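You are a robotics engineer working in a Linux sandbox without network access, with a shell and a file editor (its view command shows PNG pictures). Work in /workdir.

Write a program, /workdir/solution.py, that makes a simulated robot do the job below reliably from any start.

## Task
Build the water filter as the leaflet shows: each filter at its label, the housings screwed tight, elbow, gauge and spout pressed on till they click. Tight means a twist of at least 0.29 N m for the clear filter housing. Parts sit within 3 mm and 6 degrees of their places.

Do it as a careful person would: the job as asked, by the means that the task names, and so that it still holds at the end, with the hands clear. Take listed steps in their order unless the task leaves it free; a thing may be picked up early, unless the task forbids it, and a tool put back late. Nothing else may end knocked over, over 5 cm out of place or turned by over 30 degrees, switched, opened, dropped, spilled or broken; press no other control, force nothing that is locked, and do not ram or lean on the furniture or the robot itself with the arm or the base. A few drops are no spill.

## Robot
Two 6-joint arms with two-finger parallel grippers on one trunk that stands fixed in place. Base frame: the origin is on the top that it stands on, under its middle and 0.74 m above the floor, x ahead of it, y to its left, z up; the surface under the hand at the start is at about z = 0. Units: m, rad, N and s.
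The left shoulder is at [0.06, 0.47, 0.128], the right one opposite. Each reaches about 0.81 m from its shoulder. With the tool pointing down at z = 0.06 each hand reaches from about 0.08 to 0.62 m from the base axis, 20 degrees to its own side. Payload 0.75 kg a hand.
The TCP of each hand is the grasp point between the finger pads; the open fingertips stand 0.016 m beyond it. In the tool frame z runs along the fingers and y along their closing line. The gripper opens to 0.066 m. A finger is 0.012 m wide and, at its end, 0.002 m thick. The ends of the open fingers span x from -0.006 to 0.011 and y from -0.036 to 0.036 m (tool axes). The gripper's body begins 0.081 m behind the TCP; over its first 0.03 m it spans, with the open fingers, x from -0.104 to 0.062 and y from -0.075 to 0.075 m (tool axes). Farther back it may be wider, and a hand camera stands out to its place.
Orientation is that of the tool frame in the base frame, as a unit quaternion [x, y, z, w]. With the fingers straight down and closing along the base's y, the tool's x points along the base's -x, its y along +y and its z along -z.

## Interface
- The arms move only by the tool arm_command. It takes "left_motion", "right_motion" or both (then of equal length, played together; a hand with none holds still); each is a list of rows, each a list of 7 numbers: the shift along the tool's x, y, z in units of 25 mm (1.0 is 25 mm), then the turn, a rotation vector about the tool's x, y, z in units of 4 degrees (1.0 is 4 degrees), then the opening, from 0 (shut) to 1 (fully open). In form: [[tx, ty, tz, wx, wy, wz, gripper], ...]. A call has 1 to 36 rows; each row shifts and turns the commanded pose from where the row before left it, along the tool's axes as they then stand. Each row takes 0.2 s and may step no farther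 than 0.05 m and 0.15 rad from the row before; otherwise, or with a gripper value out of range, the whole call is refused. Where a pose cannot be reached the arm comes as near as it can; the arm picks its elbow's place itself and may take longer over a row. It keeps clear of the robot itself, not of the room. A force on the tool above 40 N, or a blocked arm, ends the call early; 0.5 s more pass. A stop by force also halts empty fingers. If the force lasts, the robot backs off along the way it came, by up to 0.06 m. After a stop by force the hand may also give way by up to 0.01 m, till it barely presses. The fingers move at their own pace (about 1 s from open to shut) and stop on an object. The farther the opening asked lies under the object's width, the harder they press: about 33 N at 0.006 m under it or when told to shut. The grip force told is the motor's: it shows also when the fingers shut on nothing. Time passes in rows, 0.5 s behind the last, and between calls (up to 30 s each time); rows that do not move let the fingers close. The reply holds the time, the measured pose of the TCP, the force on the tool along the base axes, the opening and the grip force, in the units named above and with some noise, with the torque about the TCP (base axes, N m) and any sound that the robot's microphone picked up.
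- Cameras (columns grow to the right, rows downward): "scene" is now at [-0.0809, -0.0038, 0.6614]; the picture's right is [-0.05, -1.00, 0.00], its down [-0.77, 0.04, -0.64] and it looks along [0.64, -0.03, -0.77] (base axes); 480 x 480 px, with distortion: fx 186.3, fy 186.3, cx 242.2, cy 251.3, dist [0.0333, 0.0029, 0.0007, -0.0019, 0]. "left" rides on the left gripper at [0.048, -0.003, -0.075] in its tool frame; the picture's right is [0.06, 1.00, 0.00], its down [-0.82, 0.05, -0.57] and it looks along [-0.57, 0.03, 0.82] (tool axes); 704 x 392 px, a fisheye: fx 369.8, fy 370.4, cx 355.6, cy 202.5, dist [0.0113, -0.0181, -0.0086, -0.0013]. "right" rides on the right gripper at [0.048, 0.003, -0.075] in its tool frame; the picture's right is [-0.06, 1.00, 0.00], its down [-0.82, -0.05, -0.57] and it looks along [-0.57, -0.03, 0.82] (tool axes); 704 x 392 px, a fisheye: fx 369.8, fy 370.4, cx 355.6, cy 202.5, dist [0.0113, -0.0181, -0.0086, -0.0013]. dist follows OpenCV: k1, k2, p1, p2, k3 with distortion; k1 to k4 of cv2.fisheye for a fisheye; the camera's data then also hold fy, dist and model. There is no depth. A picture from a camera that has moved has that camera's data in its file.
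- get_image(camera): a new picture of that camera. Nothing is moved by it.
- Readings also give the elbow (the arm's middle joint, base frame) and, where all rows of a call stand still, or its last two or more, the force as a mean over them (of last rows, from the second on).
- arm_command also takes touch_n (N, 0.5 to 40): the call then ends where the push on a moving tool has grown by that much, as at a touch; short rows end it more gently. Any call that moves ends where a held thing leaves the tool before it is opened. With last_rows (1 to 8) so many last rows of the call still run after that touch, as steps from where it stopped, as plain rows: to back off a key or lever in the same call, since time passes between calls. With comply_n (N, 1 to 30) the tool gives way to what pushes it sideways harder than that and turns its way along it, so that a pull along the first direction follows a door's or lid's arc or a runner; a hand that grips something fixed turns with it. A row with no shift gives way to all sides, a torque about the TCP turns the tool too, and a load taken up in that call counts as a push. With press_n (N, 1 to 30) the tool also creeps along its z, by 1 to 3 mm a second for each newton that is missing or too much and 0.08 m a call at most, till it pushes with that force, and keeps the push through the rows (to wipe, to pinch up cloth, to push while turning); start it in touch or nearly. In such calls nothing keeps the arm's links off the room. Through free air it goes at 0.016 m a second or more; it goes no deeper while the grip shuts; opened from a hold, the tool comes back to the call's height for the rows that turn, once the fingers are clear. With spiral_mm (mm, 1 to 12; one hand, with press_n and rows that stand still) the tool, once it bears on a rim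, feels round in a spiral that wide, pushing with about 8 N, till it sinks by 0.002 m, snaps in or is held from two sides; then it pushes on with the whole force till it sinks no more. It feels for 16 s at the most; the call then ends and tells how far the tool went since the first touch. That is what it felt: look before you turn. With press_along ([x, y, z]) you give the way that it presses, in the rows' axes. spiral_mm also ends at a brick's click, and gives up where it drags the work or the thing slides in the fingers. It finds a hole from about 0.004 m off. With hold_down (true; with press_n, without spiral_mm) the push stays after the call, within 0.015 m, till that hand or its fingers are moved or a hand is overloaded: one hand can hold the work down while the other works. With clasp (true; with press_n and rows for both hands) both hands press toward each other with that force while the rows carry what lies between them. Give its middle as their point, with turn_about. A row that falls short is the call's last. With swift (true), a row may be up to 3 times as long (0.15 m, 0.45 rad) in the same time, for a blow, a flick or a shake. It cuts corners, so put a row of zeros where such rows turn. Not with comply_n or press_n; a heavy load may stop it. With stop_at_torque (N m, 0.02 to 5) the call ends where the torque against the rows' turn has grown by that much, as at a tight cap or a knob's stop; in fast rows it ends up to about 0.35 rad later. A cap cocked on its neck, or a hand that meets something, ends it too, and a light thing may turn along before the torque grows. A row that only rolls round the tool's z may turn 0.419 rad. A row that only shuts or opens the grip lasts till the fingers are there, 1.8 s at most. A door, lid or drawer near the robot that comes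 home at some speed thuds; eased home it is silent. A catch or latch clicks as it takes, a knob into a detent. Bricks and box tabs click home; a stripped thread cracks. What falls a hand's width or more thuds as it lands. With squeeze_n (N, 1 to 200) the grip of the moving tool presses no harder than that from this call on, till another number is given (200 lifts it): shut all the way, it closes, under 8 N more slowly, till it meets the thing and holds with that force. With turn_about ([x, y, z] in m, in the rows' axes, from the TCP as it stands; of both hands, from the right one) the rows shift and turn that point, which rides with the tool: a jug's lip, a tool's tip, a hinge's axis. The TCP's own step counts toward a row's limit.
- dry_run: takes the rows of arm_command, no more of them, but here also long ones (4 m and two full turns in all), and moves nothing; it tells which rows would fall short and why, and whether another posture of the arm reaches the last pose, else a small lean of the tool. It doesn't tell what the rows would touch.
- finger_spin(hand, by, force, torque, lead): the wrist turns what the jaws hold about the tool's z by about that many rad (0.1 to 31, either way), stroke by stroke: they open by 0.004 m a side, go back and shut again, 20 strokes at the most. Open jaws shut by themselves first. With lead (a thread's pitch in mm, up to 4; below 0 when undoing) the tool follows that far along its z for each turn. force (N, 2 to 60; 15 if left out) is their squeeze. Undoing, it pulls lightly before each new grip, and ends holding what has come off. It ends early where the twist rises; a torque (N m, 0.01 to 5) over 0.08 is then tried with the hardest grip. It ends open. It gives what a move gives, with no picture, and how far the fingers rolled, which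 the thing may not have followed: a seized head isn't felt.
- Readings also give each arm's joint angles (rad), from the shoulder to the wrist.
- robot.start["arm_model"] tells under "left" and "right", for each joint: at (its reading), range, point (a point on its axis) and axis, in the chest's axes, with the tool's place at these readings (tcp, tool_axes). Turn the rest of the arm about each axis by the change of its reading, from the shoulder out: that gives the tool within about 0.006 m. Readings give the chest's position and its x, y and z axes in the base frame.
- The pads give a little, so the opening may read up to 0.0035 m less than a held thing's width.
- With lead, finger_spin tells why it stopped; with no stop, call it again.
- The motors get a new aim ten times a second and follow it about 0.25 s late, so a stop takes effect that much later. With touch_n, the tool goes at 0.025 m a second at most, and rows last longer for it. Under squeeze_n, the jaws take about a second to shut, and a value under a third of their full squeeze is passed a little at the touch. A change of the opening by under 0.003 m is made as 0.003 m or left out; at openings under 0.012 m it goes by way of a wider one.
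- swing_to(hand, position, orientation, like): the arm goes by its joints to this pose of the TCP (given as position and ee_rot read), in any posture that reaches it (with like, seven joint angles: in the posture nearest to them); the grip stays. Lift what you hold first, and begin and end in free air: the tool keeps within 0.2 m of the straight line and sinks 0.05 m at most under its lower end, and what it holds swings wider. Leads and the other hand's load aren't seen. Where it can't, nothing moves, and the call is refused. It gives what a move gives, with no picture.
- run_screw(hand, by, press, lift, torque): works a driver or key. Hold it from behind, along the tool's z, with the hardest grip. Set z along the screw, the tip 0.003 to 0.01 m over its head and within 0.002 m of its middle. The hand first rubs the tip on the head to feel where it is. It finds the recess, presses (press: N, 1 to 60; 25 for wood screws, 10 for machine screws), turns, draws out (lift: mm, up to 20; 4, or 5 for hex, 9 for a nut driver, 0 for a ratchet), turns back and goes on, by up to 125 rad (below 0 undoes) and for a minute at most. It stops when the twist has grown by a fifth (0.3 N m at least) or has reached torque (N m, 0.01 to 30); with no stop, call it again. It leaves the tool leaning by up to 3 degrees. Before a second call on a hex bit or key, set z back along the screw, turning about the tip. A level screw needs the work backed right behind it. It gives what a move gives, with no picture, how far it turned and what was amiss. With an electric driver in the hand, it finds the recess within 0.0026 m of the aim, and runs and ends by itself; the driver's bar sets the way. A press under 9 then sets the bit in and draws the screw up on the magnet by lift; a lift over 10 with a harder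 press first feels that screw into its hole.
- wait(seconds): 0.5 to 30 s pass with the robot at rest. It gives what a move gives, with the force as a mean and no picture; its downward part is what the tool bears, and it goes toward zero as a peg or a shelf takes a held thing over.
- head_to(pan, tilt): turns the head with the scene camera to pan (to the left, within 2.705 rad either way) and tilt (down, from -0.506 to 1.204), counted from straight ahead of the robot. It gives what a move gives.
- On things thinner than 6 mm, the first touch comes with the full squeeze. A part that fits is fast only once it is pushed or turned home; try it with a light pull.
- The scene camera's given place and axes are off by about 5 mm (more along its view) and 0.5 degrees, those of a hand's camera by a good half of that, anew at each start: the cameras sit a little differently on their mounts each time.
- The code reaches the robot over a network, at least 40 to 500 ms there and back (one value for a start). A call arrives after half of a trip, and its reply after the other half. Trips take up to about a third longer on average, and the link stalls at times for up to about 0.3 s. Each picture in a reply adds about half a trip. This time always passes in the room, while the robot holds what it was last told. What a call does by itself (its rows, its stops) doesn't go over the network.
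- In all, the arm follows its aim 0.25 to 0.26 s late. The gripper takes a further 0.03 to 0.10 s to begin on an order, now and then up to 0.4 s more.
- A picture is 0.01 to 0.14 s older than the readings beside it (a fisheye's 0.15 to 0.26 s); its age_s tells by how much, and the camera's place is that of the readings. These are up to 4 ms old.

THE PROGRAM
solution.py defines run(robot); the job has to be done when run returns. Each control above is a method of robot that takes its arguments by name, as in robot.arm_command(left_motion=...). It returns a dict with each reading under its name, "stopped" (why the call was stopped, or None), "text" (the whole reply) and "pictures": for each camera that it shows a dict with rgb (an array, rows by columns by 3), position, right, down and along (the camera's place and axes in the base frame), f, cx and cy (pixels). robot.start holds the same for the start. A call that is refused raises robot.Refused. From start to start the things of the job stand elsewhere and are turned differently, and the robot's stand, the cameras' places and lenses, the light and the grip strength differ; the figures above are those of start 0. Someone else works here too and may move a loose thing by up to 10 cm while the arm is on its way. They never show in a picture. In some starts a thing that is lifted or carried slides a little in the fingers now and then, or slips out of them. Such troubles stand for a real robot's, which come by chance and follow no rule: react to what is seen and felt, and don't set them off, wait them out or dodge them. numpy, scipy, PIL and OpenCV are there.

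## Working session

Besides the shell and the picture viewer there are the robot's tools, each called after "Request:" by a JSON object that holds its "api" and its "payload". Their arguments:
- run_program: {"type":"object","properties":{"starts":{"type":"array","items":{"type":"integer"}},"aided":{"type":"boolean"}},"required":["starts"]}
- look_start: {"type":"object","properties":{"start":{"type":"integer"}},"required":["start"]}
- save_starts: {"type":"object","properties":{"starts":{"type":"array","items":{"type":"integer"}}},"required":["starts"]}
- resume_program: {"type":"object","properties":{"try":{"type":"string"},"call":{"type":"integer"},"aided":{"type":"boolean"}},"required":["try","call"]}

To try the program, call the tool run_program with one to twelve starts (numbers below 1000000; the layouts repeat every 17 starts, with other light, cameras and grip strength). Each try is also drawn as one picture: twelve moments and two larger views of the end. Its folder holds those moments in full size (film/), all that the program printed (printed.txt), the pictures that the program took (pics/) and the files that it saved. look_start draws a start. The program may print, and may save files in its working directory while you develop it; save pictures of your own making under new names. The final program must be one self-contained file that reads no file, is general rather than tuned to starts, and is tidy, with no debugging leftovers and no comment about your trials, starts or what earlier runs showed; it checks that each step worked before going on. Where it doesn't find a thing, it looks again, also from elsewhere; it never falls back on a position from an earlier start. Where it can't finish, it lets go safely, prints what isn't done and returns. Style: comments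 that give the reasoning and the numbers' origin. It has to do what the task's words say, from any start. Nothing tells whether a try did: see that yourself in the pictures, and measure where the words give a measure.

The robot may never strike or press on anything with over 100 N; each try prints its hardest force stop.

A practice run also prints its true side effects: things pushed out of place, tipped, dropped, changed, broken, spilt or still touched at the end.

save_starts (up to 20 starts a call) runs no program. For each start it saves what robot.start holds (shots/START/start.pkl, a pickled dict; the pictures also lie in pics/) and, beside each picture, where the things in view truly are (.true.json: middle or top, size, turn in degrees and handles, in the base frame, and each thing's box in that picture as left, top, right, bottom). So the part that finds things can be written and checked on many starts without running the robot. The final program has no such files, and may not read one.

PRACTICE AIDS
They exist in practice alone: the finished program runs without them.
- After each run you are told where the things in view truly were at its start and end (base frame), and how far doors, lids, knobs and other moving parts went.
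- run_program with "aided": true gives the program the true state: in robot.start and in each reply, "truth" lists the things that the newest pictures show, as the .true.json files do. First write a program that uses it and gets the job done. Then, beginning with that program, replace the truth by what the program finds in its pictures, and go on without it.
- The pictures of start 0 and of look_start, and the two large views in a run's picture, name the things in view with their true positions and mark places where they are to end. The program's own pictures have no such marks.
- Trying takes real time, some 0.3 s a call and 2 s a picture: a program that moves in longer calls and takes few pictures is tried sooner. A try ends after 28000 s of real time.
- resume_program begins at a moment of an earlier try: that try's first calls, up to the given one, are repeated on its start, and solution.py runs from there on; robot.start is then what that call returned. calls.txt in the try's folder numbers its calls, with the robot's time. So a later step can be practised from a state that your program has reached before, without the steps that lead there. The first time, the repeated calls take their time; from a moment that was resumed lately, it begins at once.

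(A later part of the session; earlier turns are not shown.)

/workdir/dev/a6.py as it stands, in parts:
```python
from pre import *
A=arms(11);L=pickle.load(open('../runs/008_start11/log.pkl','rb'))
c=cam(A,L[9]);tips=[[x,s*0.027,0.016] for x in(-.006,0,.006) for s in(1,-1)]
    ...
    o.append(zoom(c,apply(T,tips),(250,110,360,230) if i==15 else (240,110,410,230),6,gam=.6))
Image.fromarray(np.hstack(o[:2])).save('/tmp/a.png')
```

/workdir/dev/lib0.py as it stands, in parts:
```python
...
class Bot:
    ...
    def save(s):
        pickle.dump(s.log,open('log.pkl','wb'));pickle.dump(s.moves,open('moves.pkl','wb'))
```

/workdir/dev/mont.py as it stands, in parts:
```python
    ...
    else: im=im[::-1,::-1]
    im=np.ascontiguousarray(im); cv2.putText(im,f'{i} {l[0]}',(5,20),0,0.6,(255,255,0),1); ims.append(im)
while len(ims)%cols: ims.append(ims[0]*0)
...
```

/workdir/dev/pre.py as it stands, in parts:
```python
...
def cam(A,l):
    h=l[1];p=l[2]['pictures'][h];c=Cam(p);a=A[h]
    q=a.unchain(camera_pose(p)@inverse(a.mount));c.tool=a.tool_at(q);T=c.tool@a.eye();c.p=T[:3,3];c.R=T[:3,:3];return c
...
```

```bash
cd /workdir; cat > dev/crop.py <<'E'
import sys,pickle,numpy as np,cv2
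from PIL import Image
# crop.py rundir idxs x0,y0,x1,y1 (in the upright picture) scale cols
L=pickle.load(open(sys.argv[1]+'/log.pkl','rb'));x0,y0,x1,y1=eval(sys.argv[3]);k=float(sys.argv[4]);cols=int(sys.argv[5]);ims=[]
for i in eval(sys.argv[2]):
    l=L[i]; im=l[2]['pictures'][l[1]]['rgb']
    if l[1]!='scene': im=im[::-1,::-1]
    im=cv2.resize(np.ascontiguousarray(im[y0:y1,x0:x1]),None,fx=k,fy=k,interpolation=cv2.INTER_CUBIC if k>=1 else cv2.INTER_AREA); cv2.putText(im,f'{i} {l[0]}',(5,20),0,0.6,(255,255,0),1); ims.append(im)
while len(ims)%cols: ims.append(ims[0]*0)
Image.fromarray(np.vstack([np.hstack(ims[i:i+cols]) for i in range(0,len(ims),cols)])).save('/tmp/a.png')
E
python3 dev/crop.py runs/009_start11 "[2,3,4,5,11,17]" 130,130,530,392 1.2 3
```

```text
(no output)
```

View /tmp/a.png

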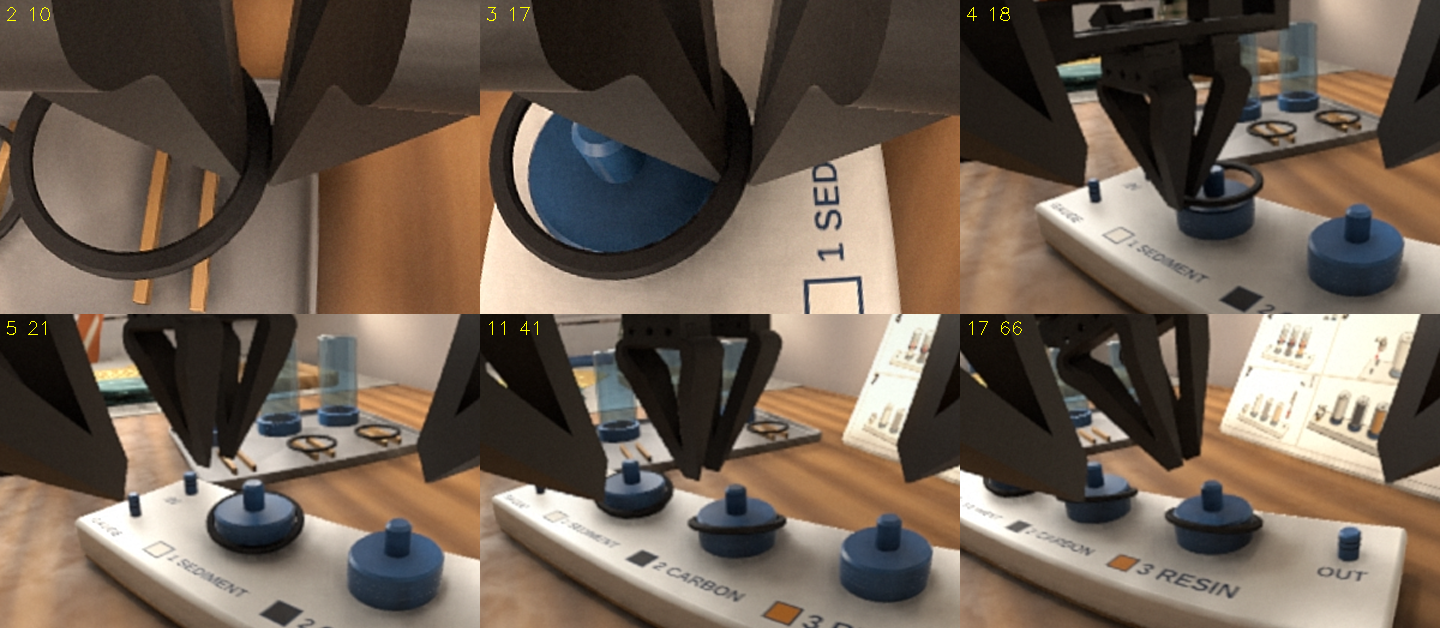

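```bash
cd /workdir; ls -la . src dev runs; cat mkexp.sh; cat src/10_geom.py src/30_arm.py
```

```text
.:
total 60
drwxr-xr-x  8 agent agent  4096 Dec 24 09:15 .
drwxr-xr-x 22 root  root   4096 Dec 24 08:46 ..
drwxr-xr-x  2 agent agent  4096 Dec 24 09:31 dev
-rwxr-xr-x  1 agent agent   604 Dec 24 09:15 mkexp.sh
drwxr-xr-x  2 agent agent  4096 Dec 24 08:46 pics
drwxr-xr-x 12 agent agent  4096 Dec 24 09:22 runs
drwxr-xr-x 19 agent agent  4096 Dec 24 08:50 shots
-rw-r--r--  1 agent agent 17403 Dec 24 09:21 solution.py
drwxr-xr-x  2 agent agent  4096 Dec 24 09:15 src
drwxr-xr-x  3 agent agent  4096 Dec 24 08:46 start0
-rw-r--r--  1 agent agent   635 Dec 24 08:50 summ.py

dev:
total 396
drwxr-xr-x 2 agent agent   4096 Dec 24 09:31 .
drwxr-xr-x 8 agent agent   4096 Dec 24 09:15 ..
-rw-r--r-- 1 agent agent    895 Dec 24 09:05 a1.py
-rw-r--r-- 1 agent agent    506 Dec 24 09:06 a2.py
-rw-r--r-- 1 agent agent   1173 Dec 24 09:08 a3.py
-rw-r--r-- 1 agent agent   1695 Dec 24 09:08 a4.py
-rw-r--r-- 1 agent agent   1584 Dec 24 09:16 a5.py
-rw-r--r-- 1 agent agent    643 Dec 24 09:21 a6.py
-rw-r--r-- 1 agent agent 171093 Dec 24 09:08 cal.pkl
-rw-r--r-- 1 agent agent   1115 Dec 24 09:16 cals.py
-rw-r--r-- 1 agent agent    719 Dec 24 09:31 crop.py
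-rw-r--r-- 1 agent agent    867 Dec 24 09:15 devlib.py
-rw-r--r-- 1 agent agent   1208 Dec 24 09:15 e1.py
-rw-r--r-- 1 agent agent   1784 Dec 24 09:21 e2.py
-rw-r--r-- 1 agent agent   2042 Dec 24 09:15 explib.py
-rw-r--r-- 1 agent agent   5903 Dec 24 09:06 fit0.py
-rw-r--r-- 1 agent agent   1706 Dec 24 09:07 fit1.py
-rw-r--r-- 1 agent agent   1421 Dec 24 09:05 kin.py
-rw-r--r-- 1 agent agent   2225 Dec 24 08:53 lib0.py
-rw-r--r-- 1 agent agent    665 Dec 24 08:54 mont.py
-rw-r--r-- 1 agent agent   1095 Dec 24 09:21 pre.py
-rw-r--r-- 1 agent agent  69548 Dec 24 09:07 res0.pkl
-rw-r--r-- 1 agent agent  69883 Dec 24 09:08 res1.pkl
-rw-r--r-- 1 agent agent   1916 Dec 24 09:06 vis0.py

runs:
total 48
drwxr-xr-x 12 agent agent 4096 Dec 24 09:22 .
drwxr-xr-x  8 agent agent 4096 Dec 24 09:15 ..
drwxr-xr-x  3 agent agent 4096 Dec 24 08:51 002_start13
drwxr-xr-x  4 agent agent 4096 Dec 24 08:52 003_start13
drwxr-xr-x  4 agent agent 4096 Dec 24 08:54 004_start13
drwxr-xr-x  4 agent agent 4096 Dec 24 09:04 005_start11
drwxr-xr-x  4 agent agent 4096 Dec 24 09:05 005_start15
drwxr-xr-x  4 agent agent 4096 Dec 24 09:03 005_start6
drwxr-xr-x  4 agent agent 4096 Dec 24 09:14 006_start11
drwxr-xr-x  4 agent agent 4096 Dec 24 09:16 007_start11
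drwxr-xr-x  4 agent agent 4096 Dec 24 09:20 008_start11
drwxr-xr-x  4 agent agent 4096 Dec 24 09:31 009_start11

src:
total 20
drwxr-xr-x 2 agent agent 4096 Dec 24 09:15 .
drwxr-xr-x 8 agent agent 4096 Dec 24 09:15 ..
-rw-r--r-- 1 agent agent 1693 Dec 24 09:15 10_geom.py
-rw-r--r-- 1 agent agent 7914 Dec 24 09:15 30_arm.py
#!/bin/bash
# mkexp.sh expfile start
cd /workdir
python3 - $2 > /tmp/start0.py <<'P'
import pickle,sys
d=pickle.load(open(f'shots/{sys.argv[1]}/start.pkl','rb'))
print('START0=',repr({'arm_model':d['arm_model'],'chest position':d['chest position'],'pictures':{h:{k:[float(x) for x in d['pictures'][h][k]] for k in('position','right','down','along')} for h in('left','right')}}))
print('ST=',sys.argv[1])
P
cat src/10_geom.py dev/devlib.py src/30_arm.py dev/cals.py /tmp/start0.py dev/explib.py $1 > solution.py
cat >> solution.py <<'P'
def run(robot):
    try: main(X(robot,ST))
    finally: DEVSAVE()
P
import itertools

import cv2
import numpy as np
from scipy.optimize import least_squares
from scipy.spatial.transform import Rotation

MM = 0.001
DEG = np.pi / 180


# ------------------------------------------------------------------ poses
# A pose is a 4 x 4 matrix; the helpers also take stacks of them.

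def shift(x=0.0, y=0.0, z=0.0):
    xyz = np.stack(np.broadcast_arrays(x, y, z), -1)
    pose = np.tile(np.eye(4), xyz.shape[:-1] + (1, 1))
    pose[..., :3, 3] = xyz
    return pose


def turn(axis, angle):
    i, j = {"x": (1, 2), "y": (2, 0), "z": (0, 1)}[axis]
    pose = np.tile(np.eye(4), np.shape(angle) + (1, 1))
    pose[..., i, i] = pose[..., j, j] = np.cos(angle)
    pose[..., j, i] = np.sin(angle)
    pose[..., i, j] = -np.sin(angle)
    return pose


def inverse(pose):
    return np.linalg.inv(pose)


def apply(pose, points):
    return np.asarray(points) @ np.swapaxes(pose[..., :3, :3], -1, -2) + pose[..., None, :3, 3]


def from_vector(vector):
    """The pose of a shift and a rotation vector."""
    pose = shift(*vector[:3])
    pose[:3, :3] = cv2.Rodrigues(np.array(vector[3:6], float))[0]
    return pose


def to_vector(pose):
    return np.r_[pose[:3, 3], Rotation.from_matrix(pose[:3, :3]).as_rotvec()]


def blend(start, end, share):
    return start @ from_vector(to_vector(inverse(start) @ end) * share)


def yaw_of(pose):
    return np.arctan2(pose[1, 0], pose[0, 0])


def lean_of(pose):
    return np.arccos(np.clip(pose[2, 2], -1, 1))


def upright(pose):
    return shift(*pose[:3, 3]) @ turn("z", yaw_of(pose))


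def wrap(angle):
    return (angle + np.pi) % (2 * np.pi) - np.pi


def norm(vectors):
    return np.linalg.norm(vectors, axis=-1)


# ------------------------------------------------------------------ arms

OPEN = 0.066


class Arm:
    """One arm: its kinematics, their calibration, and the moves that it makes.

    Joints: waist, shoulder, elbow, forearm roll, wrist pitch, wrist roll, the rolls counted
    as on the right arm. Poses given to and by an Arm are true ones, not the motors' readings.
    """

    # Most of the half-width of each joint's friction dead band (rad), measured with small steps.
    DEAD_BAND = np.array([2.0, 10.0, 2.5, 0.7, 3.5, 3.5]) * 1e-3

    def __init__(self, link, side):
        self.link, self.side = link, side
        model = link.state["arm_model"][side]
        real = [0, 1, 3, 4, 5, 6]                       # the third joint listed cannot move
        points = np.array(model["point"]) + link.state["chest position"]
        way = model["axis"][0][2]
        self.real, self.sign = real, np.array([way, 1, 1, way, 1, way])
        self.limits = np.array(model["range"])[real]
        self.shoulder = points[1]
        self.upper = norm(points[3] - points[1])
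        self.fore = norm(points[5] - points[3])
        self.hand = norm(np.array(model["tcp"]) - model["point"][5])
        waist = way * model["at"][0]
        out = (points[3] - points[1]) @ [np.cos(waist), np.sin(waist), 0]
        self.crook = np.arctan2(out, points[3, 2] - points[1, 2]) - model["at"][1]
        tool = self.chain(np.array(model["at"])[real] * self.sign)[-1]
        self.mount = inverse(tool) @ camera_pose(link.state["pictures"][side])
        self.errors = np.zeros(18)
        self.gap = OPEN
        self.slack = np.zeros(6)

    # ---- kinematics

    def chain(self, q):
        """Poses of elbow, wrist and tool as the motors would read them."""
        q = np.moveaxis(q, -1, 0)
        elbow = (shift(*self.shoulder) @ turn("z", q[0]) @ turn("y", q[1] + self.crook)
                 @ shift(z=self.upper))
        wrist = elbow @ turn("y", q[2] - self.crook) @ shift(z=self.fore)
        tool = wrist @ turn("z", q[3]) @ turn("y", q[4]) @ turn("z", q[5]) @ shift(z=self.hand)
        return elbow, wrist, tool

    def unchain(self, tool):
        """Inverse of chain, elbow up and wrist bent down; NaN where out of reach."""
        wrist = tool[..., :3, 3] - self.hand * tool[..., :3, 2] - self.shoulder
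        span = norm(wrist)
        cos = (span ** 2 - self.upper ** 2 - self.fore ** 2) / (2 * self.upper * self.fore)
        bend = np.where(np.abs(cos) < 1, np.arccos(np.clip(cos, -1, 1)), np.nan)
        waist = np.arctan2(wrist[..., 1], wrist[..., 0])
        lean = (np.arccos(wrist[..., 2] / span)
                - np.arctan2(self.fore * np.sin(bend), self.upper + self.fore * np.cos(bend)))
        rest = turn("y", -lean - bend) @ turn("z", -waist) @ tool
        return np.stack([waist, lean - self.crook, bend + self.crook,
                         np.arctan2(rest[..., 1, 2], rest[..., 0, 2]),
                         np.arccos(np.clip(rest[..., 2, 2], -1, 1)),
                         np.arctan2(rest[..., 2, 1], -rest[..., 2, 0])], -1)

    def root(self, errors):
        return shift(*self.shoulder) @ from_vector(errors[6:12]) @ shift(*-self.shoulder)

    def tool_at(self, q, errors=None):
        errors = self.errors if errors is None else errors
        return self.root(errors) @ self.chain(q + errors[:6])[-1]

    def eye(self, errors=None):
        """The camera's pose in the tool's frame."""
        errors = self.errors if errors is None else errors
        return shift(*errors[12:15]) @ self.mount @ from_vector(np.r_[0, 0, 0, errors[15:18]])

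    def joints_for(self, tool):
        return self.unchain(inverse(self.root(self.errors)) @ tool) - self.errors[:6]

    def jacobian(self, q, point):
        moved = self.tool_at(q + 1e-5 * np.eye(6)) @ inverse(self.tool_at(q))
        return (apply(moved, [point])[:, 0] - point).T / 1e-5

    # ---- readings

    def reading(self, name):
        return np.array(self.link.state[f"{self.side}_{name}"])

    @property
    def q(self):
        """Joint angles; the position reading has finer steps than the angles, so it is used."""
        tool = self.chain(self.reading("joint angles")[self.real] * self.sign)[-1]
        tool[:3, 3] = self.reading("position")
        return self.unchain(tool)

    @property
    def tool(self):
        return self.tool_at(self.q)

    # ---- moves

    def sag(self, q):
        """Command less reading in the middle of the dead band: gravity bends the servos."""
        wrist = self.chain(q)[1][..., :2, 3] - self.shoulder[:2]
        sag = np.zeros(np.shape(q))
        sag[..., 1] = -0.036 * norm(wrist)
        sag[..., 2] = -0.007
        return sag

    def send(self, rows, **options):
        rows = [[float(value) for value in row] for row in rows]
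        for first in range(0, len(rows), 36):
            reply = self.link.call("arm_command", **{self.side + "_motion": rows[first:first + 36]},
                                   **options)
            if reply["stopped"]:
                break
        return reply["stopped"]

    def play(self, aims, rest=0, **options):
        """One row for each joint vector in aims."""
        aims = np.vstack([self.q + self.slack, aims])
        poses = self.chain(aims + self.sag(aims))[-1]
        units = np.repeat([0.025, 4 * DEG], 3)
        rows = [[*to_vector(step) / units, self.gap / OPEN]
                for step in inverse(poses[:-1]) @ poses[1:]]
        stopped = self.send(rows + [[0] * 6 + [self.gap / OPEN]] * rest, **options)
        self.slack = np.zeros(6) if stopped else aims[-1] - self.q
        return stopped

    def follow(self, path, rest=0, **options):
        """Run through joint vectors in free air, leading each joint by its dead band."""
        steps = np.diff(np.vstack([self.q, path]), axis=0)
        slack, aims = self.slack, []
        for q, step in zip(path, steps):
            slack = np.clip(slack + step * self.DEAD_BAND / 1e-3, -self.DEAD_BAND, self.DEAD_BAND)
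            aims.append(q + slack)
        stopped = self.play(aims, rest, **options)
        self.slack = np.where(np.abs(steps[-1]) > 0.01, slack,
                              np.clip(self.slack, -self.DEAD_BAND, self.DEAD_BAND))
        return stopped

    def line(self, tool, step=0.02, rest=0, **options):
        """Straight move of the tool, step metres a row."""
        start = self.tool
        way = to_vector(inverse(start) @ tool)
        count = int(np.ceil(max(norm(way[:3]) / step, norm(way[3:]) / 0.1, 1e-6)))
        path = self.joints_for(np.array([blend(start, tool, (k + 1) / count) for k in range(count)]))
        return self.follow(path, rest, **options)

    def settle(self, tool, point=(0, 0, 0), across=0.6 * MM, height=1.0 * MM, tries=8):
        """Correct until the given point of the tool's frame is where that pose puts it."""
        for attempt in range(tries + 1):
            miss = (apply(self.tool, [point]) - apply(tool, [point]))[0]
            LOG('    settle',attempt,np.round(miss*1000,1)) #DEV
            if norm(miss[:2]) < across and abs(miss[2]) < height or attempt == tries:
                return miss
            self.line(tool)

    def jaws(self, gap, **options):
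        self.gap = gap
        self.send([[0] * 6 + [gap / OPEN]], **options)
        return float(self.reading("finger_gap"))


class Link:
    """The robot, with its latest readings."""

    def __init__(self, robot):
        self.robot = robot
        self.state = dict(robot.start)

    def call(self, name, **arguments):
        reply = getattr(self.robot, name)(**arguments)
        self.state.update(reply)
        DEVCALL(name,arguments,reply) #DEV
        return reply


def camera_pose(picture):
    pose = shift(*picture["position"])
    axes = np.array([picture["right"], picture["down"], picture["along"]]).T
    pose[:3, :3] = Rotation.from_matrix(axes).as_matrix()
    return pose
```

```bash
cd /workdir; cat dev/devlib.py dev/explib.py dev/e2.py; head -c 1500 dev/cals.py
```

```text
import pickle, time as _time
np.set_printoptions(precision=4, suppress=True, linewidth=200)
_OUT=[None]; _PICS=[]; _N=[0]; _LAST={}; _CALLS=[]
def LOG(*a):
    if _OUT[0] is None: _OUT[0]=open('out.txt','w')
    print('[%d %.0fs]'%(_N[0],_LAST.get('time',0)),*a,file=_OUT[0],flush=True)
_STD=('time','left_','right_','chest','head pan','left joints allow','right joints allow','taken')
def DEVCALL(name,args,reply):
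    _N[0]+=1
    _LAST.update({k:v for k,v in reply.items() if k!='pictures'})
    extra=[l for l in reply['text'].split('\n') if l and not l.startswith(_STD)]
    if extra or reply['stopped']: LOG('  >>',name,{k:v for k,v in args.items() if 'motion' not in k},extra,reply['stopped'] if not extra else '')
    if name=='get_image': _PICS.append((str(_N[0]),args['camera'],reply,dict(_LAST)))
def DEVSAVE():
    pickle.dump(_PICS,open('log.pkl','wb'))
class X:
    def __init__(s,robot,st):
        s.link=Link(robot)
        if 'arm_model' not in s.link.state or 'left' not in s.link.state['pictures']:
            s.link.state.update(START0)
        s.L=Arm(s.link,'left');s.R=Arm(s.link,'right')
        for a in(s.L,s.R): a.errors=np.array(CALS[st,a.side]); a.gap=OPEN if a.reading('gripper_force')<2 else 0
        s.known={}
    def snap(s,c): return s.link.call('get_image',camera=c)
    def find(s,name,near=None):
        ts=[t for t in s.link.state['truth'] if name in t['name']]
        if near is not None: ts.sort(key=lambda t:norm(np.array(t['centre'])[:2]-near[:2]))
        return ts[0]
    def tell(s,name,near,msg=''):
        t=s.find(name,near);LOG(msg,t['name'],t['centre'],t['size'],'yaw',t['yaw'],'tilt',t['tilt'],t['foot_top_z'])
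    def base(s):
        t=s.find('filter base');return shift(*t['centre'][:2],0.036)@turn('z',t['yaw']*DEG)
    def joint(s,a,T):
        q0=a.q;q1=a.joints_for(T);n=1
        while True:
            path=np.linspace(q0,q1,n+1);P=a.tool_at(path);st=np.array([to_vector(m) for m in inverse(P[:-1])@P[1:]])
            if norm(st[:,:3]).max()<0.03 and norm(st[:,3:]).max()<0.11:break
            n+=1
        a.follow(path[1:])
    def up(s,a,z):
        T=a.tool;T[2,3]=z;a.line(T)
    def st(s,a,msg=''):
        LOG(msg,a.side,'tcp',np.round(a.tool[:3,3]*1000,1),'F',a.reading('wrist_force'),'M',a.reading('moment'),'gap',a.reading('finger_gap'),a.reading('gripper_force'),'slack',np.round(a.slack*1000,1))
    def watch(s,a,p,dist=0.2,az=None,el=35):
        if az is None: az=np.arctan2(*(np.array(p)-a.shoulder)[1::-1])
        R=turn('z',az)@turn('y',np.pi-(90-el-20)*DEG)
        c=np.array(p)-dist*np.array([np.cos(az)*np.cos(el*DEG),np.sin(az)*np.cos(el*DEG),-np.sin(el*DEG)])
        s.joint(a,shift(*(c-R[:3,:3]@a.eye()[:3,3]))@R)
def grip(p,az,tilt=0,pad=(0.0,0,0.012)):
    return shift(*p)@turn('z',az)@turn('y',np.pi-tilt*DEG)@shift(*-np.array(pad))
def bearing(a,p): return np.arctan2(p[1]-a.shoulder[1],p[0]-a.shoulder[0])
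def main(x):
    L,R=x.L,x.R;B=x.base()
    rings=sorted([t['centre'] for t in x.link.state['truth'] if 'ring' in t['name']])
    for i,(dz,dx,tilt) in enumerate(((0.0125,0,0),(0.011,0.0015,0),(0.012,0,25))):
        S=apply(B,[[-0.09+0.09*i,0.012,0]])[0]
        x.watch(R,S+[0,0,0.02],0.26,el=25)
        p=np.array(rings[i]);T=grip(p,-np.pi/2 if i!=1 else 0,tilt,(0.0025,0.0265,dz))
        L.gap=0.016
        x.up(L,0.17);x.joint(L,shift(z=0.12)@T);L.line(shift(z=0.02)@T,rest=4);x.snap('left')
        L.line(T,0.005,rest=5);x.st(L,'at ring')
        L.jaws(0);x.st(L,'closed');x.snap('left');x.tell('ring',p)
        hold=inverse(L.tool)@shift(*p);hold[1,3]=0.0265
        L.line(shift(z=0.07)@T,rest=3);x.snap('left');x.tell('ring',p,'lifted');LOG('expect',(L.tool@hold)[:3,3])
        t=x.find('ring',p);hold=inverse(L.tool)@shift(*t['centre']);LOG('hold',hold[:3,3])
        if hold[2,3]>0.03: continue
        G=grip(S+[dx,0,0.002],bearing(L,S),tilt,pad=hold[:3,3])
        x.joint(L,shift(z=0.05)@G);L.line(shift(z=0.026)@G,0.01,rest=5);L.settle(shift(z=0.021)@G);x.snap('left');x.snap('right');x.tell('ring',S,'above');LOG('expect',(L.tool@hold)[:3,3])
        L.jaws(0.014);L.line(shift(z=0.06)@G);x.snap('right');x.tell('ring',S,'released');LOG('socket',S)
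    x.joint(L,grip([0.28,0.08,0.12],-1))
    x.link.call('wait',seconds=3)
    for j in range(6):
        for d in(30,8,3,-30,-8,-3):
            q0=L.q;dq=np.eye(6)[j]*d/1000
            P=L.chain(np.array([q0,q0+dq]))[2];L.send([[*to_vector(inverse(P[0])@P[1])/np.repeat([0.025,4*DEG],3),L.gap/OPEN]])
            o=[(L.q-q0)[j]]
            for k in range(4 if abs(d)>5 else 2): x.link.call('wait',seconds=0.5);o.append((L.q-q0)[j])
            LOG(j,d,np.round(np.array(o)*1000,1),np.round((L.q-q0)*1000,1))
CALS={(11, 'left'): [-0.00571, -0.00609, 0.00017, 0.03756, 0.01771, 0.00674, 0.00197, -0.00356, 0.00099, 0.00824, 0.00604, -0.00067, -0.00639, -0.00012, 0.00325, -0.00381, 0.00119, 0.00052], (11, 'right'): [0.02481, -0.00015, -0.00069, -0.07624, -0.0252, -0.01161, -0.00253, 0.00217, 0.00136, -0.00823, -0.00029, 0.00198, -0.0062, 0.00306, 0.00282, -3e-05, -0.00088, -0.00071], (15, 'left'): [-0.01927, -0.00302, -0.00252, 0.08061, 0.04323, 0.00229, 0.00805, -0.00524, 0.00091, 0.00546, 0.00585, -0.00175, -0.00385, -0.00129, 0.0002, -0.00317, 0.00487, 0.00085], (15, 'right'): [-0.00131, 0.00453, -0.00049, 0.00475, 0.02766, 0.00992, 0.00794, 0.00029, 0.00376, -4e-05, -0.00073, -0.00016, -0.0004, 0.00378, 0.00269, 0.00098, 0.00817, 0.00126], (6, 'left'): [0.0102, -0.0055, -0.0036, -0.03628, -0.01902, -0.01537, -0.00485, 0.00241, -0.0012, -0.00178, 0.00246, 0.00113, 0.00231, -0.00079, -0.00359, 0.00118, 0.00308, -2e-05], (6, 'right'): [0.00098, 0.01427, -0.00218, -0.00646, -0.04185, -0.00071, -0.01082, 0.00088, 0.00112, 0.00189, -0.01021, 0.00012, -0.00041, -0.00125, -7e-05, -0.00479, -0.00551, -0.00073]}
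```

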